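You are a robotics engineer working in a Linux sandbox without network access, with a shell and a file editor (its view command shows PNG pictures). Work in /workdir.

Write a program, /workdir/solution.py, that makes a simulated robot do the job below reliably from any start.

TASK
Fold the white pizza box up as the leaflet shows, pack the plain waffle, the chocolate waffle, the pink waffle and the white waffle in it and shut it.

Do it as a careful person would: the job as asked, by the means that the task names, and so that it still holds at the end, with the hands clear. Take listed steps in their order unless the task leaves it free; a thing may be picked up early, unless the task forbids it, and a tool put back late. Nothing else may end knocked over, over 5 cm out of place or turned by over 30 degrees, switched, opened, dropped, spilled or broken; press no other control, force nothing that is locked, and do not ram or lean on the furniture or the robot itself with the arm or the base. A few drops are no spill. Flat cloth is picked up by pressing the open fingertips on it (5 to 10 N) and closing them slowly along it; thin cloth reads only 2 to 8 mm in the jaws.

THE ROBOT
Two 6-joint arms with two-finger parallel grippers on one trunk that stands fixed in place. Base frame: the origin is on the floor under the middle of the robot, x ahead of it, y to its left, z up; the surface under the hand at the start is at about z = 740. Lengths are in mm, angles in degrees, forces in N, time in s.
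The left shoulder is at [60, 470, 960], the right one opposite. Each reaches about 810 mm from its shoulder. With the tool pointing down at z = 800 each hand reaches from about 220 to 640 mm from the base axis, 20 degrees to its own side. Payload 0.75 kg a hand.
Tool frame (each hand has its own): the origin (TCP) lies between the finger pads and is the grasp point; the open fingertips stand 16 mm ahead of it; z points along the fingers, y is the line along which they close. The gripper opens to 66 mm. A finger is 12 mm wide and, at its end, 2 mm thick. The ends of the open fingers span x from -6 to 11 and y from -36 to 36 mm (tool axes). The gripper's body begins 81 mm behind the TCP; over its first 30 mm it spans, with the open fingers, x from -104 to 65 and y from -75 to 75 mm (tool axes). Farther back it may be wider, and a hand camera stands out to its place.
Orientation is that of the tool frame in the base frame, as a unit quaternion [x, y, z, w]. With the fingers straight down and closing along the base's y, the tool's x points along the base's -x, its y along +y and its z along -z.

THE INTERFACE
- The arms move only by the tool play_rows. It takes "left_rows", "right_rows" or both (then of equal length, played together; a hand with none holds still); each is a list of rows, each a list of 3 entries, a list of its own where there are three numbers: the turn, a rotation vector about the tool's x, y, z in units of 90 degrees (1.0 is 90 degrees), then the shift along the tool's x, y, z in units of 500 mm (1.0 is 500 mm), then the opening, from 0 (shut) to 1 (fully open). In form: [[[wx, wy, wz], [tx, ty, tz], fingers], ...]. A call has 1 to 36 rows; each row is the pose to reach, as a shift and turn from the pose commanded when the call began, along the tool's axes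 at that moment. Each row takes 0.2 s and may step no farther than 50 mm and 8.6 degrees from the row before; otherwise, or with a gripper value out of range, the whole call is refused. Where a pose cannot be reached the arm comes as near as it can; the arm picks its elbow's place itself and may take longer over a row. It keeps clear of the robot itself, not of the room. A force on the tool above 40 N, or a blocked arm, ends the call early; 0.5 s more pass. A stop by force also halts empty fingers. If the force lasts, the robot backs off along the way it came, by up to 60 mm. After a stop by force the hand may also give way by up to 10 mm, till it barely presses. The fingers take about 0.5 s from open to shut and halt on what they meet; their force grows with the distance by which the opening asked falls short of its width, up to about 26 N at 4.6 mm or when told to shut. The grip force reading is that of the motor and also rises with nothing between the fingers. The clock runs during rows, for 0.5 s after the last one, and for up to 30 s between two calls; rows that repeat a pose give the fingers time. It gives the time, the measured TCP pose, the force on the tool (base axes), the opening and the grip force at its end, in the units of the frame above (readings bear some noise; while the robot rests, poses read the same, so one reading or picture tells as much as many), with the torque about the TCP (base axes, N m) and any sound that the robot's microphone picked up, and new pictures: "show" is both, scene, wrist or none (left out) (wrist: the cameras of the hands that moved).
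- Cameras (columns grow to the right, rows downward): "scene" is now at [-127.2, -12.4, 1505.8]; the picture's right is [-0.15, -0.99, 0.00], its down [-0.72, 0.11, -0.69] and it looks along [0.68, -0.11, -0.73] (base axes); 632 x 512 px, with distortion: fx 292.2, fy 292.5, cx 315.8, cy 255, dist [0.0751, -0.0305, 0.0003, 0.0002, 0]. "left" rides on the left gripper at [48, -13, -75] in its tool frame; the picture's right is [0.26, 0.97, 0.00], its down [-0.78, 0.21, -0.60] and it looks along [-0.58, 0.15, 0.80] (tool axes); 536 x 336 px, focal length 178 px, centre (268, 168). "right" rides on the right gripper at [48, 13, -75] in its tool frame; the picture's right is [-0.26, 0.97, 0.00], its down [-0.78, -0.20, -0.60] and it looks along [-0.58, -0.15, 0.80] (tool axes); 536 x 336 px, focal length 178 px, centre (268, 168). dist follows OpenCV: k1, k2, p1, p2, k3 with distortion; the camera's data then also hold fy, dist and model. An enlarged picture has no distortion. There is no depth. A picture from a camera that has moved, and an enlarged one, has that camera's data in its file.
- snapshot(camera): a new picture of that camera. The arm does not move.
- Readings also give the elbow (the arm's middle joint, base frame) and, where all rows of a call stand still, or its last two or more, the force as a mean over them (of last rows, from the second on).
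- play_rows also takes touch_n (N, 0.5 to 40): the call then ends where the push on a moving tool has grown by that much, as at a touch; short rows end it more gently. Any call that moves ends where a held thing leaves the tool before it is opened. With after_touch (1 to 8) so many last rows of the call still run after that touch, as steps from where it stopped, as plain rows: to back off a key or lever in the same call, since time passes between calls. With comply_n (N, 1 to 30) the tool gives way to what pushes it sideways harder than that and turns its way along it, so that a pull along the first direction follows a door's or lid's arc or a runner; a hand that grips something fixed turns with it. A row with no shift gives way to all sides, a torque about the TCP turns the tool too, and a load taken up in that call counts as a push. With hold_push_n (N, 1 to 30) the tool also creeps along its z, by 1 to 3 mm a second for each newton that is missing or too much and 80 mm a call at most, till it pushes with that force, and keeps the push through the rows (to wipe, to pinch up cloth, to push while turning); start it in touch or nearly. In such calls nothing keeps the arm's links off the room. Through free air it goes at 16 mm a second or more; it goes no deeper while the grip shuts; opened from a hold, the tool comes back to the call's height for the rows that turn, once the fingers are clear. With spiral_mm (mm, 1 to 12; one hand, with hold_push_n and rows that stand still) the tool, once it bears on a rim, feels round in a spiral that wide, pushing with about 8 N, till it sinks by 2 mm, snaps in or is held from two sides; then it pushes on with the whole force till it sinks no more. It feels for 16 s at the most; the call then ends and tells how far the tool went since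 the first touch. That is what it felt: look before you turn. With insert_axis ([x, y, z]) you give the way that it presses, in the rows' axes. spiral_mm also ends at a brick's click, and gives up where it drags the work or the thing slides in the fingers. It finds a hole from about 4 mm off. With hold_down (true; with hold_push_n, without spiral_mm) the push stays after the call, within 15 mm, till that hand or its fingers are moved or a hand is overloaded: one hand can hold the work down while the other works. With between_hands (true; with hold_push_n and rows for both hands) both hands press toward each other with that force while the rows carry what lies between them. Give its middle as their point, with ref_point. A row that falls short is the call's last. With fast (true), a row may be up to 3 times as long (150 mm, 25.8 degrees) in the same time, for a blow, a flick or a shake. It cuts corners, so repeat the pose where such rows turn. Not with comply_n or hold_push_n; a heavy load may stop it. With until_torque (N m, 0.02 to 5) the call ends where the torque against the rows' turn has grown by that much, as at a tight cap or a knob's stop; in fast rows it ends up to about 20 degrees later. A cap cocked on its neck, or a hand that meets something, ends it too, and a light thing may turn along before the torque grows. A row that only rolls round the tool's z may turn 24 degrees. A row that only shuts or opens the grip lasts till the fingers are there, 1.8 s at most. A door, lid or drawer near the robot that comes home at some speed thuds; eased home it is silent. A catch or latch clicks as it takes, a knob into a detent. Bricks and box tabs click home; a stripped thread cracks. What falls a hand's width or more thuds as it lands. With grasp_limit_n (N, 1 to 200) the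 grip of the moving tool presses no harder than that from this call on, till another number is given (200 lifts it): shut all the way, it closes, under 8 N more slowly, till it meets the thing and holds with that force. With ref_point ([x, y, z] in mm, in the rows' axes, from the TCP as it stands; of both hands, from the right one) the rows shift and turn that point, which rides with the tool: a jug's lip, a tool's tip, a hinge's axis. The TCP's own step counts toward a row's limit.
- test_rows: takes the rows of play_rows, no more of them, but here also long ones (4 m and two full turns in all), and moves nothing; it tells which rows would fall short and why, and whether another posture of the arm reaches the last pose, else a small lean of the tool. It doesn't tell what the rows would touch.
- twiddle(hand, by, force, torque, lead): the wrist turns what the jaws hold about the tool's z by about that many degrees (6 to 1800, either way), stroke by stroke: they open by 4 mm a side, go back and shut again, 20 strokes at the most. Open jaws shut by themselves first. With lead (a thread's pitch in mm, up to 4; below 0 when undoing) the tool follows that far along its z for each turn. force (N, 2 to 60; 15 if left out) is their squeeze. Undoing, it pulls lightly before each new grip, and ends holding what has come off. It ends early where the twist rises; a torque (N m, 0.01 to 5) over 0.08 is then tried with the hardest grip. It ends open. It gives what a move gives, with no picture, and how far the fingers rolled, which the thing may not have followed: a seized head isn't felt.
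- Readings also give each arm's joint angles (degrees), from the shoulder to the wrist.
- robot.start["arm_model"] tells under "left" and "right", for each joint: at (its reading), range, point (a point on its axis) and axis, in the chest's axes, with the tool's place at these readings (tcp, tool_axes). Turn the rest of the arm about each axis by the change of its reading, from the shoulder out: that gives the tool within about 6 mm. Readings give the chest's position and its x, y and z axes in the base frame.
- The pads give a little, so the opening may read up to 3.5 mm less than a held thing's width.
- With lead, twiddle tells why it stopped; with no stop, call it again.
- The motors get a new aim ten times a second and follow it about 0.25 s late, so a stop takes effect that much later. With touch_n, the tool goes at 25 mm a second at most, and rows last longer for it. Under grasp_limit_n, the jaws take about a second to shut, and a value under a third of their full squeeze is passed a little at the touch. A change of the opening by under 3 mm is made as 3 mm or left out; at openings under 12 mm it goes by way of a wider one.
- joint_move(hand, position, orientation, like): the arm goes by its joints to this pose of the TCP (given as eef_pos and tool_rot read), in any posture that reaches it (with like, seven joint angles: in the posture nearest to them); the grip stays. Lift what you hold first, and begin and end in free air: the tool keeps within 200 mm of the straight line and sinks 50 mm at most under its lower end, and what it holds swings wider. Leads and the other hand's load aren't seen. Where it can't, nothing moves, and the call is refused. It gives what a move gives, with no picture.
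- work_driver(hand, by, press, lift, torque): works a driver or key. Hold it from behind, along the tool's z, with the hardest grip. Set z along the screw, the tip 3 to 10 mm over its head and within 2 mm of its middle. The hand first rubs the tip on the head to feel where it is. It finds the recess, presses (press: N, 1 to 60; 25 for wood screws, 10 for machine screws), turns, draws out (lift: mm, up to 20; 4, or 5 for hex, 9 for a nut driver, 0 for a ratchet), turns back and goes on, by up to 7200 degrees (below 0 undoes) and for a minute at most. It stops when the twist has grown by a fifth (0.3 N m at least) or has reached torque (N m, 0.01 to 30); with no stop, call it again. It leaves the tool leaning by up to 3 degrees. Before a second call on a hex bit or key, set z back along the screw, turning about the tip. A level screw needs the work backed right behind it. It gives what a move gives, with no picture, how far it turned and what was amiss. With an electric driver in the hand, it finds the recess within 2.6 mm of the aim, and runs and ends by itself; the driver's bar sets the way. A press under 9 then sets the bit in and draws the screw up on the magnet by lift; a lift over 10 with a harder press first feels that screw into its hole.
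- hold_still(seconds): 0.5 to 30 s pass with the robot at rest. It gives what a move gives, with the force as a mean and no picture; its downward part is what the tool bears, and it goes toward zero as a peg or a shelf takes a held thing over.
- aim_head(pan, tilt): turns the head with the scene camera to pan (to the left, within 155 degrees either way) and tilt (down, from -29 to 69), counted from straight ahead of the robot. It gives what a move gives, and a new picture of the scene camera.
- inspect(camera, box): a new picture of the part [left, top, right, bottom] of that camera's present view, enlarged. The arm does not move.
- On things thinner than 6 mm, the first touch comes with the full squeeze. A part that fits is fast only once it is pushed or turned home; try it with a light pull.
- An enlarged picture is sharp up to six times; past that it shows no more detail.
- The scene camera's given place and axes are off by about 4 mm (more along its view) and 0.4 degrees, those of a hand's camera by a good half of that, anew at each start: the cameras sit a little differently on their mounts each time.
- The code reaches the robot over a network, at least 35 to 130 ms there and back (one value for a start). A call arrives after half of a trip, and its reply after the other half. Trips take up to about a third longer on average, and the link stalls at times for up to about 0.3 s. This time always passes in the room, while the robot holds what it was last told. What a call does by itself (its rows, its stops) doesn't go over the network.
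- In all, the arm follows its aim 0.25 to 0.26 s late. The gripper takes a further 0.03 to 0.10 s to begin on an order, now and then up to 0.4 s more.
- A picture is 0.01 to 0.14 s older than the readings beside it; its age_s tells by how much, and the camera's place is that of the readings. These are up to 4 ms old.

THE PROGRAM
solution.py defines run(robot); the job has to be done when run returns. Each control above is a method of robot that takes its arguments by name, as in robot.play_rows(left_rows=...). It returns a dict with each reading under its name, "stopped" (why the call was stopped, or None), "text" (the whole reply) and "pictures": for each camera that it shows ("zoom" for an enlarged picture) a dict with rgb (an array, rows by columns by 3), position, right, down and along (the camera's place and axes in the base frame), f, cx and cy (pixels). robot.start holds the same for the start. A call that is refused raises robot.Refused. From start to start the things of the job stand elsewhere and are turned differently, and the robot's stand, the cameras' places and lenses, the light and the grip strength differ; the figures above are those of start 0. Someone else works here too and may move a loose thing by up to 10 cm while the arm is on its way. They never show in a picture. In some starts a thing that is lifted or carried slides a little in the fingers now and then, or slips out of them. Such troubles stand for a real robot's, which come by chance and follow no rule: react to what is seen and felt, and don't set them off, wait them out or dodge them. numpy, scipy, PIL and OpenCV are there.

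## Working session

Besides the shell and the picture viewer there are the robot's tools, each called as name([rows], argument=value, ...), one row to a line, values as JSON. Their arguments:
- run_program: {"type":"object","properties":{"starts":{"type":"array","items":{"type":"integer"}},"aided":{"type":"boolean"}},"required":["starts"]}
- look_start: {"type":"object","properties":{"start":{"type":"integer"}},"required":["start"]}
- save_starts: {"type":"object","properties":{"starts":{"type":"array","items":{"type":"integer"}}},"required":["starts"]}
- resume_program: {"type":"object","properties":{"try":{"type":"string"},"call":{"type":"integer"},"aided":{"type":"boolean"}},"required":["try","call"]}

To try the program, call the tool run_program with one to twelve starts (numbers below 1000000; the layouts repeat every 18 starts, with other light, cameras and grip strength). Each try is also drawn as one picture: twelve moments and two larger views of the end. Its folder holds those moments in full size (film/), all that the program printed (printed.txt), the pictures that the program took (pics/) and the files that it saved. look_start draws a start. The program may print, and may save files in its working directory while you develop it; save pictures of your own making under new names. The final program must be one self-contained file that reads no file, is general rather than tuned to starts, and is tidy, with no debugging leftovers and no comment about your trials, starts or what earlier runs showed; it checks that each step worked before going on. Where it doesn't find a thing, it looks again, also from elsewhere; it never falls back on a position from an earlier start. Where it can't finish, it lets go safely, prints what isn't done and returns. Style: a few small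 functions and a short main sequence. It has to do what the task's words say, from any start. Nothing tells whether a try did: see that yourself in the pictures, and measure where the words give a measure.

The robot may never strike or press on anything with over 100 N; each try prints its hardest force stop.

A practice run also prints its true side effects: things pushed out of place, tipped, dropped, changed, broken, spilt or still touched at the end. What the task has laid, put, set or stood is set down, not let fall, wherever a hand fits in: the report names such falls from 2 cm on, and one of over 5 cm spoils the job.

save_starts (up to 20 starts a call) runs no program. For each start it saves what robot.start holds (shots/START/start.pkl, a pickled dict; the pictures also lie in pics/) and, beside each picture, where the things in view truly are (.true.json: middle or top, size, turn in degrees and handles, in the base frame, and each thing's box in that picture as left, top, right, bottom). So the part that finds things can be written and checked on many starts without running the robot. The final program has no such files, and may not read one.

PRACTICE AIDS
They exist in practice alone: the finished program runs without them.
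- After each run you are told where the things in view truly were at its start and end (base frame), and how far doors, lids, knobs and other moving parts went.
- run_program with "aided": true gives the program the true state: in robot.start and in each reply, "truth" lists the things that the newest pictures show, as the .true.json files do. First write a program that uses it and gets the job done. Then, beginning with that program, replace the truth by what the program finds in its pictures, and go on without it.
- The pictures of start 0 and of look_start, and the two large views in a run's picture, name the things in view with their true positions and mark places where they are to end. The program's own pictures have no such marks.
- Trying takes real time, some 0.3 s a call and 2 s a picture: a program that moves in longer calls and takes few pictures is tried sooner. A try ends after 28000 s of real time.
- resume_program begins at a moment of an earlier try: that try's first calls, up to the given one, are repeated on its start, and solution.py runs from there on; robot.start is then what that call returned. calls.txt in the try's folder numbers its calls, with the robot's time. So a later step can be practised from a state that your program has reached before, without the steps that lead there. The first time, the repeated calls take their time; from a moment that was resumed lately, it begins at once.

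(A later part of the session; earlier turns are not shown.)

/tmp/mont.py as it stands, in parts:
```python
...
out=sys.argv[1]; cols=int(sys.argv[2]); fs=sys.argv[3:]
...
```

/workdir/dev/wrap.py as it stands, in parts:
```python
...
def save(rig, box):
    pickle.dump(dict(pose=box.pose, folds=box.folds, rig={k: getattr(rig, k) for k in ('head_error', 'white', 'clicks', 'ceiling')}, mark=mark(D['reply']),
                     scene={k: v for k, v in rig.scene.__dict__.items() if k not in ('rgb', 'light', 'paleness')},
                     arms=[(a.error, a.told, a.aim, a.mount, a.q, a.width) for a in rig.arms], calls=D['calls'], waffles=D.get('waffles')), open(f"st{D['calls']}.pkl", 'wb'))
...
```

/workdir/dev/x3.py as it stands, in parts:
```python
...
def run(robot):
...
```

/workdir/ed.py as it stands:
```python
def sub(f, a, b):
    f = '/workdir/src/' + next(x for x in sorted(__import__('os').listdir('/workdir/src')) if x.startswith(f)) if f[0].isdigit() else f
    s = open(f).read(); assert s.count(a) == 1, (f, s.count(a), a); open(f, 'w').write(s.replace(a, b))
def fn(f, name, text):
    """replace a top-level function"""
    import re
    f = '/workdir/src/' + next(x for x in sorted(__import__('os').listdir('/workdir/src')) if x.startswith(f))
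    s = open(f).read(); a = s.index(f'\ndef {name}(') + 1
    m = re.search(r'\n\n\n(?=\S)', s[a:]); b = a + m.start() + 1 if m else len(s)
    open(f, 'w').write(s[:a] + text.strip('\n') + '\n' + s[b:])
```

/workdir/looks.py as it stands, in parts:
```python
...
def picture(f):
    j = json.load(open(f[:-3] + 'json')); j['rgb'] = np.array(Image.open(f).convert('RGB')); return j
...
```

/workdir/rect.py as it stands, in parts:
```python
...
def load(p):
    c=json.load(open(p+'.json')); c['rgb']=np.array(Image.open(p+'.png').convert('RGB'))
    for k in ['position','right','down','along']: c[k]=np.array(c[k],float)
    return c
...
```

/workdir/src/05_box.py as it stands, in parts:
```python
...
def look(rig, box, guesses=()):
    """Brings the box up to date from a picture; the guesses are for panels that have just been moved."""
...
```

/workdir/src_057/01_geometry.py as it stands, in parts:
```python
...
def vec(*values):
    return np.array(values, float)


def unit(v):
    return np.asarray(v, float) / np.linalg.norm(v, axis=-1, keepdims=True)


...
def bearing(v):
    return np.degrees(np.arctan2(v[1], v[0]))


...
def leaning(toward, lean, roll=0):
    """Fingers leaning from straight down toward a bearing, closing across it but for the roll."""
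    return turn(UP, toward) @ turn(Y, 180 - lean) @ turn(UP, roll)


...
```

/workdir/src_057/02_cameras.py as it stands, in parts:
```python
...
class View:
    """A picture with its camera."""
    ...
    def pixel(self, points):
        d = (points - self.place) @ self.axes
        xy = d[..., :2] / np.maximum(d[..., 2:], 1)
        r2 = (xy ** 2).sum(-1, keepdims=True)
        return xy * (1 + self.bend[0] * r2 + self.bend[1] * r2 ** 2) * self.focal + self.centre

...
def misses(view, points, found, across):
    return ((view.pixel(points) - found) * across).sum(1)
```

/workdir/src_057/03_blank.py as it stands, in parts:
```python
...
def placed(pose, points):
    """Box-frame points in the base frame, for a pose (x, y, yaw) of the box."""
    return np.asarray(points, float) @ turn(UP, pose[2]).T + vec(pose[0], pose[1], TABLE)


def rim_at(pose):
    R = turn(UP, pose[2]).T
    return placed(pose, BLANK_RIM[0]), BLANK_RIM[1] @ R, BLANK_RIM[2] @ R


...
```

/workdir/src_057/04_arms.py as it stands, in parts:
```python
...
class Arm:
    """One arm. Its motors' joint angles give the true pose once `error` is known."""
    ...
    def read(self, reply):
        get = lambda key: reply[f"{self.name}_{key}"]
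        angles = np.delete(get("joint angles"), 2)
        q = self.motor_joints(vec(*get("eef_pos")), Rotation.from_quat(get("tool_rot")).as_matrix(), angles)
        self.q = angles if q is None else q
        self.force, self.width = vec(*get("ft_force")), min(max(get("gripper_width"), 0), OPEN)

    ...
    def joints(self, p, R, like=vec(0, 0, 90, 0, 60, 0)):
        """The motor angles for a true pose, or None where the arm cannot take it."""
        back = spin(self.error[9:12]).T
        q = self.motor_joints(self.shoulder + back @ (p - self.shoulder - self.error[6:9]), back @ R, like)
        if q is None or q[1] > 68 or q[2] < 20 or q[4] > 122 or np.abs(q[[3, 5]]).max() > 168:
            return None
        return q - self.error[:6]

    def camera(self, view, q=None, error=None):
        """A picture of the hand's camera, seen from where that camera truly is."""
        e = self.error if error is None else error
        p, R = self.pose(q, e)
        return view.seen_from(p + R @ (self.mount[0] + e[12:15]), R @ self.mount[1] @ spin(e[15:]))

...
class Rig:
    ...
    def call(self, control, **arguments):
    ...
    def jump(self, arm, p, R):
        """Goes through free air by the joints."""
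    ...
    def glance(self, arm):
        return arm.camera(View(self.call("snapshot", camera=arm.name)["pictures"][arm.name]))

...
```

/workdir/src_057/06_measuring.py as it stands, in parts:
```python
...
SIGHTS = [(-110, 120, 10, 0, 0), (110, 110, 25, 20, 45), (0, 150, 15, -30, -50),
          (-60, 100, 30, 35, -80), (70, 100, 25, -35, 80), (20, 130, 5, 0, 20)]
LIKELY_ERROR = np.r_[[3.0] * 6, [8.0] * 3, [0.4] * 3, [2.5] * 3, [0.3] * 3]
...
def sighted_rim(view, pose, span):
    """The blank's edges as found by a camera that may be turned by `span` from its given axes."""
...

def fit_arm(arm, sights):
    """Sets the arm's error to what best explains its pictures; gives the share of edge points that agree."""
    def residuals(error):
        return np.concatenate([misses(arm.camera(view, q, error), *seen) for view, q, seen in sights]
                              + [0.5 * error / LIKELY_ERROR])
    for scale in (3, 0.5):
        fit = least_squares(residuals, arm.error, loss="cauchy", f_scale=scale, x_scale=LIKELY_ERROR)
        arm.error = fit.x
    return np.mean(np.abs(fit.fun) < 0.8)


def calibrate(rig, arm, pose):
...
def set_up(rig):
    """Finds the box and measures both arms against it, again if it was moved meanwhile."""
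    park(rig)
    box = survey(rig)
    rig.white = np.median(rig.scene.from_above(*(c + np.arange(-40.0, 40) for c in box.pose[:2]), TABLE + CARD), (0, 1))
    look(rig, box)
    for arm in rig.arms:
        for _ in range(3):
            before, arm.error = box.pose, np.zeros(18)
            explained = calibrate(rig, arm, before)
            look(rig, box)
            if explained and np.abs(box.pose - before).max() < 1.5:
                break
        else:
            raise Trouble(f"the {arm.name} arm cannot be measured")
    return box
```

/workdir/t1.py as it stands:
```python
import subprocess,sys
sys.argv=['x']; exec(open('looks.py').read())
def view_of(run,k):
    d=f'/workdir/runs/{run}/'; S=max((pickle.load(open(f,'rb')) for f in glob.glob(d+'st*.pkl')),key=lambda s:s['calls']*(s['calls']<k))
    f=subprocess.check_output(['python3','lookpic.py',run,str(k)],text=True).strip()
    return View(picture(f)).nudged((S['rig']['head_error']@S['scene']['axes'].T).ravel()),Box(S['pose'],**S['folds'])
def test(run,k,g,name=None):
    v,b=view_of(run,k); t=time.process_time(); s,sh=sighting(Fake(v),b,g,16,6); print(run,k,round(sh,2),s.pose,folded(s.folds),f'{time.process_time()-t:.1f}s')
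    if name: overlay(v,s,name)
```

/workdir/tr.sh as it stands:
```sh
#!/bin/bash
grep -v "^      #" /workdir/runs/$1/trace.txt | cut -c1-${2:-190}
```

```bash
cd /workdir && grep -B5 -A4 "STOP" runs/058_start{2,6,9}/trace.txt | cut -d/ -f2- | cut -c1-200; grep -h "hardest" runs/057_*/*.txt runs/058_*/*.txt | head -20; ls runs/057_start6 | head -30
```

```text
058_start2/trace.txt-      #344 581s play_ trial<run R tip[ 277.1 -207.   738.6] F[ 2.  2. 20.] w50.3 
058_start2/trace.txt-      #345 587s play_ trial<run R tip[ 277.3 -206.6  738.7] F[ 0. -1. 26.] w47.5 
058_start2/trace.txt-      #346 588s play_ trial<run R tip[ 277.7 -205.7  743.6] F[-4. -6. 24.] w46.9 
058_start2/trace.txt-      #347 588s inspe truth_now<trial TRUE flap=15
058_start2/trace.txt-      #348 589s play_ trial<run R tip[ 277.  -208.6  745.2] F[ 1.  2. -2.] w52.4 
058_start2/trace.txt:   STOP #348 ['trial', 'run'] stopped in row 2 (right hand): the force on the tool passed its limit at 52 N (the readings are from after the
058_start2/trace.txt-  TROUBLE Trouble stopped in row 2 (right hand): the force on the tool passed its limit at 52 N (the readings are from after the stop); th @ trial>move>play>check
058_start2/trace.txt-      #349 590s play_ let_go<let_go R tip[ 277.4 -208.6  745.4] F[-2. -4.  4.] w57.3 
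058_start2/trace.txt-      #350 591s play_ let_go<let_go R tip[ 277.7 -209.2  745.8] F[-0. -2.  7.] w65.2 
058_start2/trace.txt-      #351 592s play_ let_go<let_go R tip[ 277.7 -209.1  745.8] F[ 0. -2.  6.] w65.2 
--
058_start6/trace.txt-      #111 171s play_ trial<run L tip[267.8 -33.7 742.4] F[-4. -1. 28.] w53.7 
058_start6/trace.txt-      #112 177s play_ trial<run L tip[267.8 -33.7 742.4] F[-5.  3. 29.] w53.4 
058_start6/trace.txt-      #113 179s play_ trial<run L tip[268.3 -34.3 747.4] F[-6.  0. 24.] w53.0 
058_start6/trace.txt-      #114 179s inspe truth_now<trial TRUE rw=14
058_start6/trace.txt-      #115 180s play_ trial<run L tip[265.  -33.6 748.5] F[ 0. -0.  2.] w60.5 
058_start6/trace.txt:   STOP #115 ['trial', 'run'] stopped in row 2 (left hand): the force on the tool passed its limit at 48 N (the readings are from after the 
058_start6/trace.txt-  TROUBLE Trouble stopped in row 2 (left hand): the force on the tool passed its limit at 48 N (the readings are from after the stop); the @ trial>move>play>check
058_start6/trace.txt-      #116 180s play_ let_go<let_go L tip[265.2 -33.5 748.5] F[-1.  2.  2.] w59.2 
058_start6/trace.txt-      #117 182s play_ let_go<let_go L tip[264.6 -34.  748.9] F[-1.  2.  3.] w66.0 
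058_start6/trace.txt-      #118 182s play_ let_go<let_go L tip[264.7 -34.1 749. ] F[-1.  2.  1.] w66.0 
--
058_start6/trace.txt-      #143 225s play_ trial<run R tip[ 343.7 -156.7  740.8] F[-2. -7. 24.] w50.0 
058_start6/trace.txt-      #144 230s play_ trial<run R tip[ 343.8 -156.5  740.7] F[-3. -6. 30.] w49.6 
058_start6/trace.txt-      #145 232s play_ trial<run R tip[ 344.  -155.7  745.6] F[ -3. -10.  28.] w49.3 
058_start6/trace.txt-      #146 232s inspe truth_now<trial TRUE flap=14
058_start6/trace.txt-      #147 233s play_ trial<run R tip[ 343.7 -157.8  746.8] F[2. 3. 5.] w57.1 
058_start6/trace.txt:   STOP #147 ['trial', 'run'] stopped in row 2 (right hand): the force on the tool passed its limit at 48 N (the readings are from after the
058_start6/trace.txt-  TROUBLE Trouble stopped in row 2 (right hand): the force on the tool passed its limit at 48 N (the readings are from after the stop); th @ trial>move>play>check
058_start6/trace.txt-      #148 234s play_ let_go<let_go R tip[ 344.1 -157.5  747. ] F[-1. -2.  3.] w58.1 
058_start6/trace.txt-      #149 235s play_ let_go<let_go R tip[ 344.3 -157.9  747.5] F[-1. -3.  4.] w65.6 
058_start6/trace.txt-      #150 236s play_ let_go<let_go R tip[ 344.4 -157.8  747.6] F[-1. -3.  3.] w65.6 
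--
058_start6/trace.txt-      #231 379s play_ press<trial L tip[240.4  -6.9 721.9] F[-3. -2.  6.] w58.5 
058_start6/trace.txt-      #232 381s play_ press<trial L tip[235.   -3.  715.4] F[-4. -2. 11.] w58.1 
058_start6/trace.txt-      #233 382s play_ trial<run L tip[237.2  -4.9 714.4] F[-15.   8.  11.] w48.3 
058_start6/trace.txt-      #234 384s play_ trial<run L tip[254.6  -4.5 715.5] F[-9.  2.  4.] w0.0 
058_start6/trace.txt-      #235 385s play_ trial<run L tip[253.2 -18.3 719.3] F[ 2. -3.  2.] w0.0 
058_start6/trace.txt:   STOP #235 ['trial', 'run'] stopped in row 4 (left hand): the force on the tool passed its limit at 41 N (the readings are from after the 
058_start6/trace.txt-  TROUBLE Trouble stopped in row 4 (left hand): the force on the tool passed its limit at 41 N (the readings are from after the stop); the @ trial>move>play>check
058_start6/trace.txt-      #236 386s play_ let_go<let_go L tip[252.9 -18.3 719.2] F[ 2. -4.  2.] w0.0 
058_start6/trace.txt-      #237 387s play_ let_go<let_go L tip[259.2  -5.2 745.2] F[ 2. -5. -2.] w0.0 
058_start6/trace.txt-      #238 390s play_ rise<let_go L tip[249.1  42.3 849.5] F[ 4. -5. -2.] w0.0 
--
058_start9/trace.txt-      #109 166s play_ trial<run R tip[ 459.4 -206.6  742.6] F[ 4. -4. 29.] w52.8 
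058_start9/trace.txt-      #110 172s play_ trial<run R tip[ 459.4 -206.6  742.6] F[ 1. -6. 30.] w52.7 
058_start9/trace.txt-      #111 174s play_ trial<run R tip[ 459.2 -205.5  747.3] F[-1. -8. 26.] w52.1 
058_start9/trace.txt-      #112 174s inspe truth_now<trial TRUE flap=14
058_start9/trace.txt-      #113 174s play_ trial<run R tip[ 459.4 -209.   748.8] F[ 1. -0.  0.] w58.4 
058_start9/trace.txt:   STOP #113 ['trial', 'run'] stopped in row 2 (right hand): the force on the tool passed its limit at 49 N (the readings are from after the
058_start9/trace.txt-  TROUBLE Trouble stopped in row 2 (right hand): the force on the tool passed its limit at 49 N (the readings are from after the stop); th @ trial>move>play>check
058_start9/trace.txt-      #114 175s play_ let_go<let_go R tip[ 459.4 -208.9  748.7] F[2. 1. 1.] w58.3 
058_start9/trace.txt-      #115 176s play_ let_go<let_go R tip[ 460.6 -209.6  749.2] F[2. 1. 2.] w65.8 
058_start9/trace.txt-      #116 177s play_ let_go<let_go R tip[ 460.6 -209.6  749.2] F[2. 1. 3.] w65.8 
calls.txt
film
film.png
num.pkl
pics
printed.txt
solution.py
st107.pkl
st120.pkl
st133.pkl
st168.pkl
st192.pkl
st218.pkl
st244.pkl
st281.pkl
st307.pkl
st320.pkl
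st333.pkl
st411.pkl
st429.pkl
st453.pkl
st46.pkl
st466.pkl
st479.pkl
st503.pkl
st516.pkl
st529.pkl
st542.pkl
st566.pkl
st579.pkl
```

```bash
cd /workdir && cat ed.py looks.py lookpic.py && ./tr.sh 057_start12 200 | head -40; ls runs/057_start12/pics | tr '\n' ' '
```

```text
def sub(f, a, b):
    f = '/workdir/src/' + next(x for x in sorted(__import__('os').listdir('/workdir/src')) if x.startswith(f)) if f[0].isdigit() else f
    s = open(f).read(); assert s.count(a) == 1, (f, s.count(a), a); open(f, 'w').write(s.replace(a, b))
def fn(f, name, text):
    """replace a top-level function"""
    import re
    f = '/workdir/src/' + next(x for x in sorted(__import__('os').listdir('/workdir/src')) if x.startswith(f))
    s = open(f).read(); a = s.index(f'\ndef {name}(') + 1
    m = re.search(r'\n\n\n(?=\S)', s[a:]); b = a + m.start() + 1 if m else len(s)
    open(f, 'w').write(s[:a] + text.strip('\n') + '\n' + s[b:])
"""Offline replay of sightings: python3 looks.py run..."""
import sys, pickle, re, json, glob, time, numpy as np
from PIL import Image
exec(''.join(open(f).read() for f in sorted(glob.glob('/workdir/src/*.py'))))
np.set_printoptions(precision=1, suppress=True, linewidth=200)
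short = lambda k: ''.join(w[0] for w in k.split()) if ' ' in k else k
LONG = {short(k): k for k in PANELS}
def folded(f): return ' '.join(f"{short(k)}={v:.0f}" for k, v in f.items() if abs(v) > 1.5)
def picture(f):
    j = json.load(open(f[:-3] + 'json')); j['rgb'] = np.array(Image.open(f).convert('RGB')); return j
def dataset(run):
    d = f'/workdir/runs/{run}/'; S = pickle.load(open(sorted(glob.glob(d + 'st*.pkl'))[0], 'rb'))
    NUM = pickle.load(open(d + 'num.pkl', 'rb')); zooms = dict(zip([n[0] for n in NUM if n[1] == 'inspect'], sorted(glob.glob(d + 'pics/*_zoom.png'), key=lambda f: int(f.split('/')[-1][:-9]))))
    scenes = dict(zip([n[0] for n in NUM if n[1] == 'aim_head'], sorted(glob.glob(d + 'pics/*_scene.png'))[1:]))
    goal, out, skip = '', [], False
    for l in open(d + 'trace.txt'):
        m = re.match(r'STAGE \S+ call \d+ t=\d+ (.*)', l)
        if m: goal, skip = m.group(1), False
        m = re.match(r'  LOOK #(\d+) (wide )?(\S+) \[(.*?)\] (.*)\| off (.*)', l)
        if m and not skip:
            k = int(m.group(1)); axes = View(picture(scenes[max(c for c in scenes if c < k)])).axes
            view = View(picture(zooms[k])).nudged((S['rig']['head_error'] @ axes.T).ravel())
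            folds = {LONG[a]: float(b) for a, b in (x.split('=') for x in m.group(5).split())}
            out.append(dict(call=k, goal=goal, view=view, old=Box(vec(*map(float, m.group(4).split())), **folds), share=float(m.group(3)), off=m.group(6), file=zooms[k])); skip = bool(goal)
    return out
def overlay(view, box, name):
    im = np.ascontiguousarray(cv2.resize(view.rgb, None, fx=2, fy=2)); _, _, at, across = outline(view, box)
    for p, c in zip(at, contrast(view, at, across, 2)): cv2.circle(im, (int(2 * p[0] + .5), int(2 * p[1] + .5)), 1, (0, 255, 0) if c > .5 else (255, 0, 0), -1)
    Image.fromarray(im).save(name)
def guesses_for(goal):
    m = re.match(r'get the (.*) off', goal)
    if m: return [{m.group(1): a} for a in range(0, 40, 4)]
    m = re.match(r'fold the (.*)', goal)
    if m: return [{m.group(1): a} for a in range(-20 * ("ear" in goal), 120, 4)]
    return [LOCKED] + LOOSE if 'front wall' in goal else AJAR if 'back wall' in goal else AJAR + [{"back": 88, "lid": 92, "flap": 88}] if 'shut' in goal else ()
class Fake:
    def __init__(s, v): s.v = v
    def zoom(s, *a): return s.v
def replay(run, first=0, quiet=False):
    rng = np.random.default_rng(0); box = None; out = []
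    for d in dataset(run)[first:]:
        t = time.process_time(); prior = Box(d['old'].pose + rng.uniform(-1, 1, 3) * (6, 6, 2), **(box or d['old']).folds)
        box, share = sighting(Fake(d['view']), prior, guesses_for(d['goal']), 16, 6); out.append((d, box))
        diff = {k: v for k, v in box.folds.items() if abs(v - d['old'].folds[k]) > 4}
        if diff or share < .7 or not quiet: print(d['call'], d['goal'][:22], f"{d['share']:.2f}->{share:.2f}", box.pose - d['old'].pose, ' '.join(f"{short(k)}:{d['old'].folds[k]:.0f}>{v:.0f}" for k, v in diff.items()), d['off'].split(']')[-1], f'{time.process_time() - t:.1f}s')
    return out
if __name__ == '__main__' and sys.argv[0].endswith('looks.py'):
    for run in sys.argv[1:]: print('==', run); replay(run, quiet=True)
# lookpic.py run call... -> the picture file of each call
import sys, pickle, glob, os
run = sys.argv[1]; NUM = pickle.load(open(f'/workdir/runs/{run}/num.pkl', 'rb'))
files = sorted(glob.glob(f'/workdir/runs/{run}/pics/*.png'))
files = [f for f in files if not os.path.basename(f).startswith('000')]
calls = [n[0] for n in NUM if n[1] in ('inspect', 'snapshot', 'aim_head')]
assert len(files) == len(calls), (len(files), len(calls))
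print(*[files[calls.index(int(c))] for c in sys.argv[2:]])
  LOOK #5 0.97 [429.9 143.6 150.6]  | off [-1.1 -6.4  0.6] 
  LOOK #25 0.97 [429.9 143.6 150.7]  | off [-1.1 -6.4  0.7] 
  LOOK #45 0.97 [429.9 143.6 150.7]  | off [-1.1 -6.4  0.7] 
  LOOK #65 0.97 [429.9 143.6 150.7]  | off [-1.1 -6.4  0.7] 
  LOOK #85 0.97 [429.9 143.6 150.7]  | off [-1.1 -6.4  0.7] 
  TROUBLE Trouble the right arm cannot be measured @ set_up>set_up
END t=111 calls=85 retries=None
000_left.json 000_left.png 000_right.json 000_right.png 000_scene.json 000_scene.png 003_scene.json 003_scene.png 004_zoom.json 004_zoom.png 005_zoom.json 005_zoom.png 008_left.json 008_left.png 012_left.json 012_left.png 015_left.json 015_left.png 019_left.json 019_left.png 023_left.json 023_left.png 027_left.json 027_left.png 029_zoom.json 029_zoom.png 033_right.json 033_right.png 036_right.json 036_right.png 040_right.json 040_right.png 044_right.json 044_right.png 048_right.json 048_right.png 051_right.json 051_right.png 054_zoom.json 054_zoom.png 057_right.json 057_right.png 061_right.json 061_right.png 065_right.json 065_right.png 069_right.json 069_right.png 073_right.json 073_right.png 076_right.json 076_right.png 079_zoom.json 079_zoom.png 082_right.json 082_right.png 086_right.json 086_right.png 089_right.json 089_right.png 093_right.json 093_right.png 097_right.json 097_right.png 100_right.json 100_right.png 103_zoom.json 103_zoom.png 
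```

```bash
cd /workdir && ./tr.sh 057_start13 170 | head -70
```

```text
  LOOK #5 0.96 [457.3 119.5 141.2]  | off [-4.7 -4.5  0.2] 
  LOOK #25 0.96 [457.3 119.5 141.2]  | off [-4.7 -4.5  0.2] 
  LOOK #45 0.95 [457.3 119.5 141.2]  | off [-4.7 -4.5  0.2] 
  WAFFLES [array([ 620., -274.,   96.]), array([ 534., -278.,   88.]), array([ 450., -284.,   96.]), array([ 366., -288.,   92.])]
STAGE 1_0 call 46 t=55 get the right side off the table
    cost pinch_up act 7 ['left', 0, 0, 1]
  LOOK #57 0.95 [459.9 116.9 141. ] rs=16 | off [-5.1 -4.1 -0. ] 
STAGE 1_0 call 57 t=89 fold the right side
    cost sweep act 18 ['left', '.', '.']
  LOOK #81 0.85 [466.3 111.1 138.7] rs=67 rfe=-19 | off [-4.7 -3.9  0.7] 
STAGE 1_1 call 81 t=141 fold the right side
STAGE 2_0 call 81 t=141 move the box
    cost easiest tow -55 ['left', 'right side', 0, 0, -1]
  LOOK #92 0.81 [437.1 115.  179.8] rs=56 rfe=-19 rbe=-20 | off [-4.9 -5.   0.8] rfe=5
    cost sweep act 14 ['left', '.', '.']
  LOOK #115 0.77 [437.4 114.8 179.7] rs=4 rfe=-16 rbe=-2 | off [-4.6 -4.2  0.7] rfe=24
STAGE 1_2 call 115 t=212 fold the right side
STAGE 2_0 call 115 t=212 get the right side off the table
    cost pinch_up act 0 ['left', 0, 0, -1]
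  TROUBLE Trouble the finger has missed the edge @ act>pinch_up
  LOOK #130 0.79 [433.  114.  179.8] rs=11 rfe=-14 rbe=-2 | off [-4.  -5.   0.8] rfe=26
STAGE 2_1 call 130 t=239 get the right side off the table
    cost pinch_up act 0 ['left', 0, 0, -1]
  TROUBLE Trouble the finger has missed the edge @ act>pinch_up
  LOOK #143 0.78 [426.3 114.6 179.9] rs=20 rfe=-35 rbe=-2 | off [-4.7 -4.4  0.9] rfe=5
STAGE 2_2 call 143 t=263 get the right side off the table
    cost pinch_up act 0 ['left', 0, 0, -1]
  TROUBLE Trouble the finger has missed the edge @ act>pinch_up
  LOOK #158 0.80 [423.6 114.8 180.1] rs=23 rfe=-35 | off [-4.4 -4.2  0.1] rfe=5
    cost sweep act 21 ['left', '.', '.']
  LOOK #182 0.81 [422.6 112.2 179.9] rs=56 rfe=-32 rbe=-34 | off [-4.4 -4.8  0.9] rfe=8
STAGE 1_3 call 182 t=343 fold the right side
    cost sweep act 15 ['right', '.', '.']
  LOOK #205 0.80 [423.7 111.7 179.8] rs=56 rfe=-33 rbe=-34 | off [-4.3 -4.3  0.8] rfe=7
  TROUBLE Trouble could not fold the right side @ fold_tray>fold_in>achieve>achieve
END t=396 calls=205 retries=['get right side off x3', 'fold right side x4']
```

```bash
cd /workdir && python3 mont.py /tmp/m.png 3 runs/057_start12/pics/0{33,36,40,44,48,51}_right.png && python3 mont.py /tmp/n.png 3 $(python3 lookpic.py 057_start13 81 115 182); cat mont.py; grep TRUE runs/057_start13/trace.txt | cut -c1-150 | head -20
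```

```text
import sys
from PIL import Image, ImageDraw
out=sys.argv[1]; cols=int(sys.argv[2]); fs=sys.argv[3:]
ims=[Image.open(f).convert('RGB') for f in fs]
w=max(i.size[0] for i in ims); h=max(i.size[1] for i in ims)
W=Image.new('RGB',(w*cols,h*((len(ims)+cols-1)//cols)))
for j,im in enumerate(ims):
    ImageDraw.Draw(im).text((3,3),fs[j].split('/')[-1],fill=(255,255,0))
    W.paste(im,((j%cols)*w,(j//cols)*h))
W.save(out)
      #92 160s inspe sighting<sighting TRUE rfe=-24
      #115 212s inspe sighting<sighting TRUE rfe=-40
```

View /tmp/m.png

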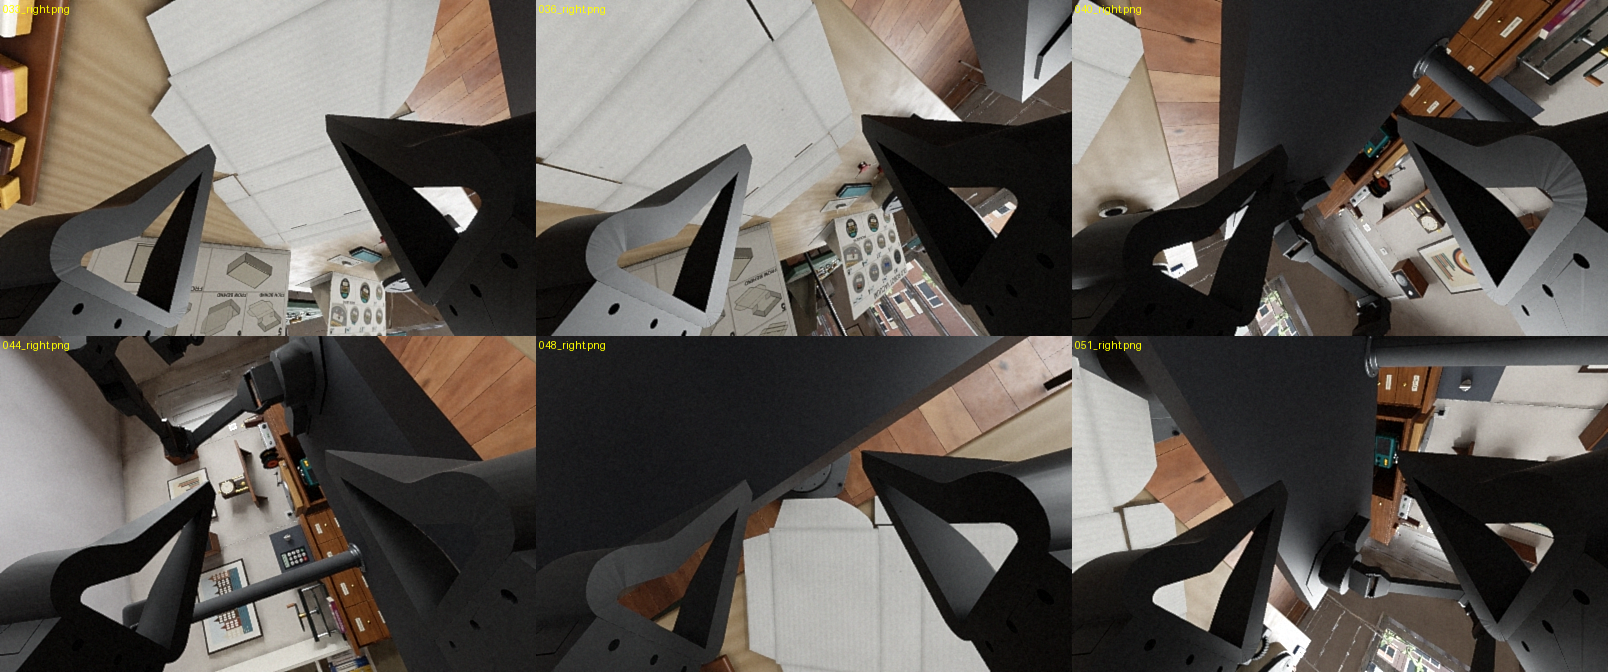

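View /tmp/n.png

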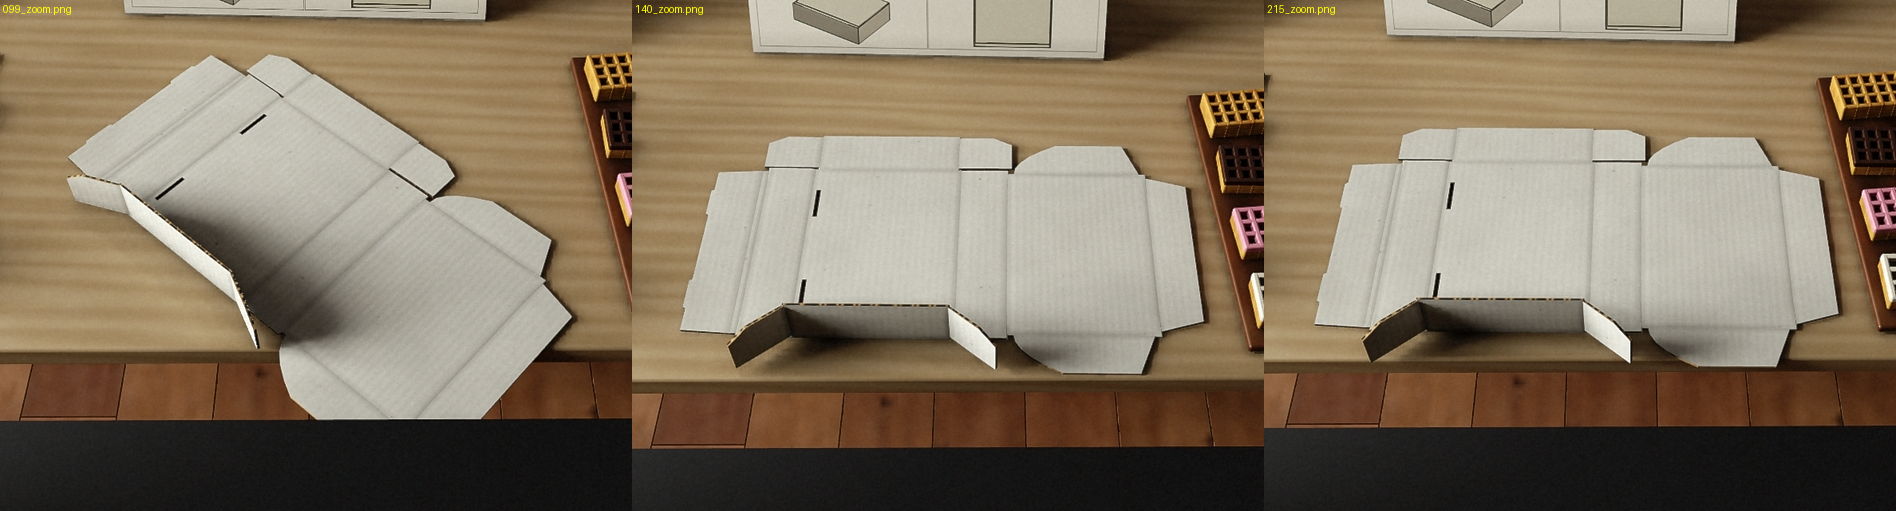

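```bash
cd /workdir && cat > cal1.py <<'E'
exec(open('t1.py').read())
def cal(run, name, first=0, show=None, quiet=False):
    d=f'/workdir/runs/{run}/'; NUM=pickle.load(open(d+'num.pkl','rb'))
    pose=vec(*map(float,re.search(r'LOOK #\d+ \S+ \[(.*?)\]',open(d+'trace.txt').read()).group(1).split()))
    st=pickle.load(open('/workdir/shots/16/start.pkl','rb')); arm=Arm(name,st)
    files=sorted(glob.glob(d+f'pics/*_{name}.png'))[1:]; rec=[n for n in NUM if n[1]=='snapshot' and 'calibrate' in n[2]]
    allf=sorted(f for f in glob.glob(d+'pics/*.png') if ('left' in f or 'right' in f) and '000_' not in f)
    pairs=[(f,n) for f,n in zip(allf,rec) if name in f.split('/')[-1]][first:first+6]
    sights=[]; out=[]
    for f,n in pairs:
        arm.q=n[3][name][0]; view=arm.camera(View(picture(f)))
        seen,count=sighted_rim(view,pose,7 if len(sights)<2 else 3); ag=0
        if count>60: sights.append((view,arm.q,seen)); ag=fit_arm(arm,sights)
        out.append(f'{count}/{len(seen[0])}:{ag:.2f}')
        if not quiet: print(f[-13:],count,len(seen[0]),round(ag,2),arm.error,'q',arm.q)
        if show:
            v=arm.camera(view); im=np.ascontiguousarray(view.rgb)
            for p in v.pixel(rim_at(pose)[0]):
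                if np.abs(p).max()<1000: cv2.circle(im,(int(p[0]),int(p[1])),1,(255,0,0),-1)
            for p in seen[1]: cv2.circle(im,(int(p[0]),int(p[1])),1,(0,255,0),-1)
            Image.fromarray(im).save(f'/tmp/c{len(out)}.png')
    print(run,name,*out,arm.error[:9]); return arm
E
python3 -c "
exec(open('cal1.py').read()); cal('057_start12','right',0,True); cal('057_start12','left',0)" && python3 mont.py /tmp/m.png 2 /tmp/c1.png /tmp/c2.png
```

```text
033_right.png 98 119 0.8 [ 1.   0.9 -0.4 -3.4  3.4  5.5 -0.3  5.5  1.1 -0.  -0.   0.  -0.3  0.2 -0.1  0.  -0.  -0. ] q [56.7 26.  92.2 -0.3 51.5  0. ]
036_right.png 160 156 0.87 [  1.6  -1.5   9.7 -58.9 -32.7  54.2 -65.8 -54.9   6.9  -0.    4.4   0.  -50.4  -0.6  -0.7  35.4   0.    0. ] q [62.6 48.4 54.9 14.9 49.8 11.2]
040_right.png 32 49 0 [  1.6  -1.5   9.7 -58.9 -32.7  54.2 -65.8 -54.9   6.9  -0.    4.4   0.  -50.4  -0.6  -0.7  35.4   0.    0. ] q [ 61.3  41.6  52.3  41.5  96.  -66.1]
044_right.png 12 7 0 [  1.6  -1.5   9.7 -58.9 -32.7  54.2 -65.8 -54.9   6.9  -0.    4.4   0.  -50.4  -0.6  -0.7  35.4   0.    0. ] q [  49.3   44.1   57.7 -102.1  -79.2   -8.2]
048_right.png 34 43 0 [  1.6  -1.5   9.7 -58.9 -32.7  54.2 -65.8 -54.9   6.9  -0.    4.4   0.  -50.4  -0.6  -0.7  35.4   0.    0. ] q [65.3 46.2 57.  30.  81.9 78.7]
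051_right.png 28 30 0 [  1.6  -1.5   9.7 -58.9 -32.7  54.2 -65.8 -54.9   6.9  -0.    4.4   0.  -50.4  -0.6  -0.7  35.4   0.    0. ] q [ 59.1  43.9  51.   50.3 103.2 -31.8]
057_start12 right 98/119:0.80 160/156:0.87 32/49:0.00 12/7:0.00 34/43:0.00 28/30:0.00 [  1.6  -1.5   9.7 -58.9 -32.7  54.2 -65.8 -54.9   6.9]
/008_left.png 102 97 0.99 [ 1.1  0.5 -1.1 -1.5 -1.2 -1.   0.7 -1.8 -0.9  0.  -0.  -0.  -0.2 -0.   0.1 -0.   0.   0. ] q [59.6 32.9 80.1 -0.3 56.7  0.1]
/012_left.png 187 195 0.96 [-0.1  0.7 -1.2 -1.9 -1.  -1.9 -9.5 -7.5 -2.9 -0.4  0.2  0.  -0.3 -0.5 -0.1  0.1 -0.1 -0. ] q [ 46.    3.  135.9 -27.8  23.2   7.1]
/015_left.png 161 158 0.96 [ 0.5 -0.7 -0.2 -2.1 -1.  -1.  -5.5 -7.7 -3.6  0.3  0.2 -0.  -1.8  0.1  1.3 -0.  -0.2 -0.1] q [ 46.7  13.3 106.9  12.5  49.4  10. ]
/019_left.png 164 168 0.97 [ 0.3 -0.1 -0.3 -1.7 -1.1 -1.6 -7.4 -8.1 -1.6 -0.   0.2 -0.  -2.7  0.9  1.2 -0.2  0.   0. ] q [ 62.9  23.  107.1 -36.4  33.7 152.8]
/023_left.png 133 134 0.95 [ 0.2  0.1 -0.1 -1.6 -1.2 -1.6 -7.3 -9.  -0.6 -0.1 -0.  -0.  -2.8  1.1  1.5 -0.1  0.   0. ] q [  34.9   11.3  126.7   38.7   30.9 -154.6]
/027_left.png 191 205 0.94 [ 0.2  0.  -0.1 -1.6 -1.3 -1.7 -7.8 -9.1  0.2 -0.1  0.1 -0.  -2.8  1.   2.1 -0.2  0.   0. ] q [ 48.3  16.6 105.4   2.1  54.1 -20.7]
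057_start12 left 102/97:0.99 187/195:0.96 161/158:0.96 164/168:0.97 133/134:0.95 191/205:0.94 [ 0.2  0.  -0.1 -1.6 -1.3 -1.7 -7.8 -9.1  0.2]
```

View /tmp/m.png

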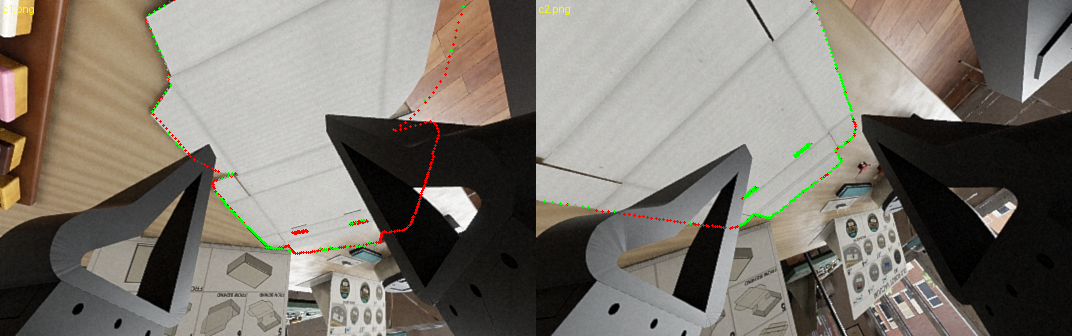

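```bash
cd /workdir && cat > p1.py <<'E'
from ed import *
fn('06','fit_arm','''
def fit_arm(arm, sights):
    """Sets the arm's error to what best explains its pictures; gives the share of edge points that agree."""
    def residuals(error, scale):
        off = np.concatenate([misses(arm.camera(view, q, error), *seen) for view, q, seen in sights])
        return np.r_[np.sign(off) * scale * np.sqrt(np.log1p((off / scale) ** 2)), 0.5 * error / LIKELY_ERROR]
    for scale in (3, 0.5):
        fit = least_squares(residuals, arm.error, x_scale=LIKELY_ERROR, args=(scale,), max_nfev=30)
        arm.error = fit.x
    return np.mean(np.abs(fit.fun) < 0.56)
''')
fn('06','calibrate','''
def show_blank(rig, arm, pose, aside, height, lean, swing, roll):
    """A picture of the blank from the hand's camera, and the motor angles that go with it."""
    p = placed(pose, (0, 66, height)) + (-70, aside - 40 * arm.side, 0)
    R = leaning(bearing(p - arm.shoulder) + swing, lean, roll)
    while arm.joints(p, R) is None or arm.joints(p, R)[2] < 50:
        p[:2] += 20 * unit(arm.shoulder - p)[:2]
    rig.jump(arm, p, R)
    rig.call("hold_still", seconds=0.5)
    return rig.glance(arm), arm.q


def calibrate(arm, pose, shots):
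    """Tells whether one error of the arm explains all its pictures of the blank."""
    for span in (7, 4, 1):
        matches = [(view, q, *sighted_rim(arm.camera(view, q), pose, span)) for view, q in shots]
        sights = [match[:3] for match in matches if match[3] > 60]
        if len(sights) < 4:
            return False
        agreement = fit_arm(arm, sights)
    return agreement > 0.75 and np.abs(arm.error / LIKELY_ERROR).max() < 5
''')
sub('06','''        for _ in range(3):
            before, arm.error = box.pose, np.zeros(18)
            explained = calibrate(rig, arm, before)
''','''        for varied in (1, -1, 0.6, -0.6):
            before, arm.error = box.pose, np.zeros(18)
            shots = [show_blank(rig, arm, before, aside * varied, *rest) for aside, *rest in SIGHTS]
            look(rig, box)
            if np.abs(box.pose - before).max() < 1.5 and calibrate(arm, before, shots):
                break
''')
sub('06','''            look(rig, box)
            if explained and np.abs(box.pose - before).max() < 1.5:
                break
''','')
E
python3 p1.py && sed -n '/^def set_up/,$p' src/06*; cat > cal2.py <<'E'
import sys; RUNS=sys.argv[1:]
exec(open('t1.py').read())
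_sr=sighted_rim; LOG=[]
def sighted_rim(v,p,s):
    r=_sr(v,p,s); LOG.append(r[1]); return r
_fa=fit_arm
def fit_arm(a,s):
    r=_fa(a,s); LOG.append(f'({r:.2f})'); return r
def cal(run, name):
    d=f'/workdir/runs/{run}/'; NUM=pickle.load(open(d+'num.pkl','rb'))
    pose=vec(*map(float,re.search(r'LOOK #\d+ \S+ \[(.*?)\]',open(d+'trace.txt').read()).group(1).split()))
    st=pickle.load(open('/workdir/shots/16/start.pkl','rb')); arm=Arm(name,st)
    rec=[n for n in NUM if n[1]=='snapshot' and ('calibrate' in n[2] or 'show_blank' in n[2])]
    allf=sorted(f for f in glob.glob(d+'pics/*.png') if ('left' in f or 'right' in f) and '000_' not in f)
    pairs=[(f,n) for f,n in zip(allf,rec) if name in f.split('/')[-1]][:6]
    LOG.clear(); t=time.process_time(); ok=calibrate(arm,pose,[(View(picture(f)),n[3][name][0]) for f,n in pairs])
    old=NUM[min(len(NUM)-1,46)][3][name][1]; q=pairs[-1][1][3][name][0]
    print(run[9:],name[0],ok,*LOG,'|',np.abs(arm.error/LIKELY_ERROR).max().round(1),(arm.pose(q)[0]-arm.pose(q,old)[0]),f'{time.process_time()-t:.0f}s')
for r in RUNS:
    for n in ('left','right'): cal(r,n)
E
(python3 cal2.py 057_start{0,1,2,3,4,6} > /tmp/a.txt &  python3 cal2.py 057_start{7,9,12,13,15,16} > /tmp/b.txt; wait); cat /tmp/a.txt /tmp/b.txt
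```

```text
def set_up(rig):
    """Finds the box and measures both arms against it, again if it was moved meanwhile."""
    park(rig)
    box = survey(rig)
    rig.white = np.median(rig.scene.from_above(*(c + np.arange(-40.0, 40) for c in box.pose[:2]), TABLE + CARD), (0, 1))
    look(rig, box)
    for arm in rig.arms:
        for varied in (1, -1, 0.6, -0.6):
            before, arm.error = box.pose, np.zeros(18)
            shots = [show_blank(rig, arm, before, aside * varied, *rest) for aside, *rest in SIGHTS]
            look(rig, box)
            if np.abs(box.pose - before).max() < 1.5 and calibrate(arm, before, shots):
                break
        else:
            raise Trouble(f"the {arm.name} arm cannot be measured")
    return box
0 l True 119 200 192 178 154 174 (0.91) 119 197 193 178 154 174 (0.92) 119 198 193 177 154 174 (0.92) | 1.1 [-0. -0.  0.] 7s
0 r True 200 161 186 69 148 222 (0.94) 200 161 186 79 148 222 (0.95) 200 161 186 113 148 222 (0.97) | 1.4 [ 0.   0.  -0.1] 7s
1 l True 135 177 166 174 146 196 (0.95) 135 178 166 174 146 195 (0.95) 135 179 166 174 146 195 (0.95) | 1.0 [-0.1 -0.1  0.1] 6s
1 r True 177 110 172 71 192 188 (0.95) 177 110 172 72 192 192 (0.95) 177 109 173 74 192 193 (0.95) | 2.0 [-0.1 -0.1  0.1] 5s
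2 l True 109 194 172 190 131 163 (0.92) 109 194 171 190 131 163 (0.92) 109 194 171 190 131 163 (0.92) | 1.9 [-0.   0.   0.2] 8s
2 r True 174 156 176 62 179 167 (0.86) 173 156 176 51 180 167 (0.93) 174 156 176 88 181 166 (0.94) | 1.0 [0.1 0.2 0.6] 6s
3 l True 112 209 165 172 145 192 (0.95) 112 210 164 172 145 192 (0.95) 112 214 165 172 149 192 (0.95) | 0.9 [ 0. -0. -0.] 3s
3 r True 143 161 159 39 154 174 (0.89) 143 161 158 37 153 174 (0.90) 144 162 159 48 154 174 (0.90) | 1.3 [-0.   0.1 -0.2] 6s
4 l True 113 194 187 177 133 172 (0.92) 113 194 185 178 133 174 (0.92) 113 194 185 179 133 174 (0.92) | 1.2 [ 0.  -0.   0.1] 8s
4 r True 152 154 168 54 155 171 (0.93) 150 154 168 51 155 171 (0.93) 154 154 168 77 155 171 (0.92) | 1.0 [ 0.3  0.3 -0.7] 4s
6 l True 93 176 160 187 118 192 (0.94) 103 176 160 186 120 192 (0.94) 102 176 159 187 121 192 (0.94) | 1.6 [-0.   0.1  0. ] 8s
6 r True 142 158 195 59 153 170 (0.94) 142 157 197 58 151 172 (0.94) 141 155 195 81 151 171 (0.93) | 2.5 [ 0.3 -0.   0.2] 4s
7 l True 154 195 172 120 176 194 (0.95) 154 195 172 122 176 192 (0.95) 154 195 172 122 176 193 (0.95) | 1.7 [0.1 0.  0.2] 7s
7 r True 171 119 139 61 174 197 (0.91) 170 119 139 65 176 198 (0.90) 170 119 139 58 176 198 (0.92) | 2.0 [ 0.2 -0.  -0.6] 7s
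9 l True 129 194 192 180 129 174 (0.92) 129 193 192 181 130 171 (0.92) 131 193 192 180 130 174 (0.92) | 1.3 [ 0. -0.  0.] 6s
9 r True 196 135 180 67 166 185 (0.90) 196 136 180 131 166 186 (0.95) 196 135 180 131 166 186 (0.95) | 1.5 [ 0.1 -0.  -0. ] 7s
12 l True 102 190 161 163 133 191 (0.94) 102 190 161 164 133 191 (0.94) 102 190 161 164 133 191 (0.94) | 1.1 [ 0.1  0.1 -0.2] 7s
12 r True 98 160 53 6 69 64 (0.86) 158 160 53 11 71 67 (0.94) 158 160 53 6 69 67 (0.94) | 1.4 [  9.1 -17.   13.2] 2s
13 l True 122 227 191 186 128 187 (0.92) 122 227 191 186 128 190 (0.91) 122 227 191 186 128 189 (0.91) | 1.8 [ 0.1 -0.  -0.1] 5s
13 r True 206 175 156 31 157 215 (0.97) 206 175 156 30 157 215 (0.97) 206 175 156 28 158 215 (0.97) | 1.1 [-0.  0. -0.] 6s
15 l True 149 199 166 114 178 183 (0.92) 149 199 167 114 176 184 (0.92) 149 199 167 114 177 184 (0.93) | 1.3 [ 0. -0.  0.] 8s
15 r True 173 125 146 55 164 186 (0.90) 173 136 146 56 164 186 (0.91) 173 136 146 56 164 186 (0.91) | 3.4 [-0.1  0.   0.2] 5s
16 l True 118 213 200 105 87 179 (0.90) 118 213 200 177 129 179 (0.96) 118 211 200 176 129 179 (0.96) | 1.6 [ 0.  -0.   0.1] 8s
16 r True 155 147 168 52 171 143 (0.96) 155 148 169 110 171 144 (0.95) 156 147 168 110 171 144 (0.95) | 1.7 [ 0.1 -0.1  0. ] 4s
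```

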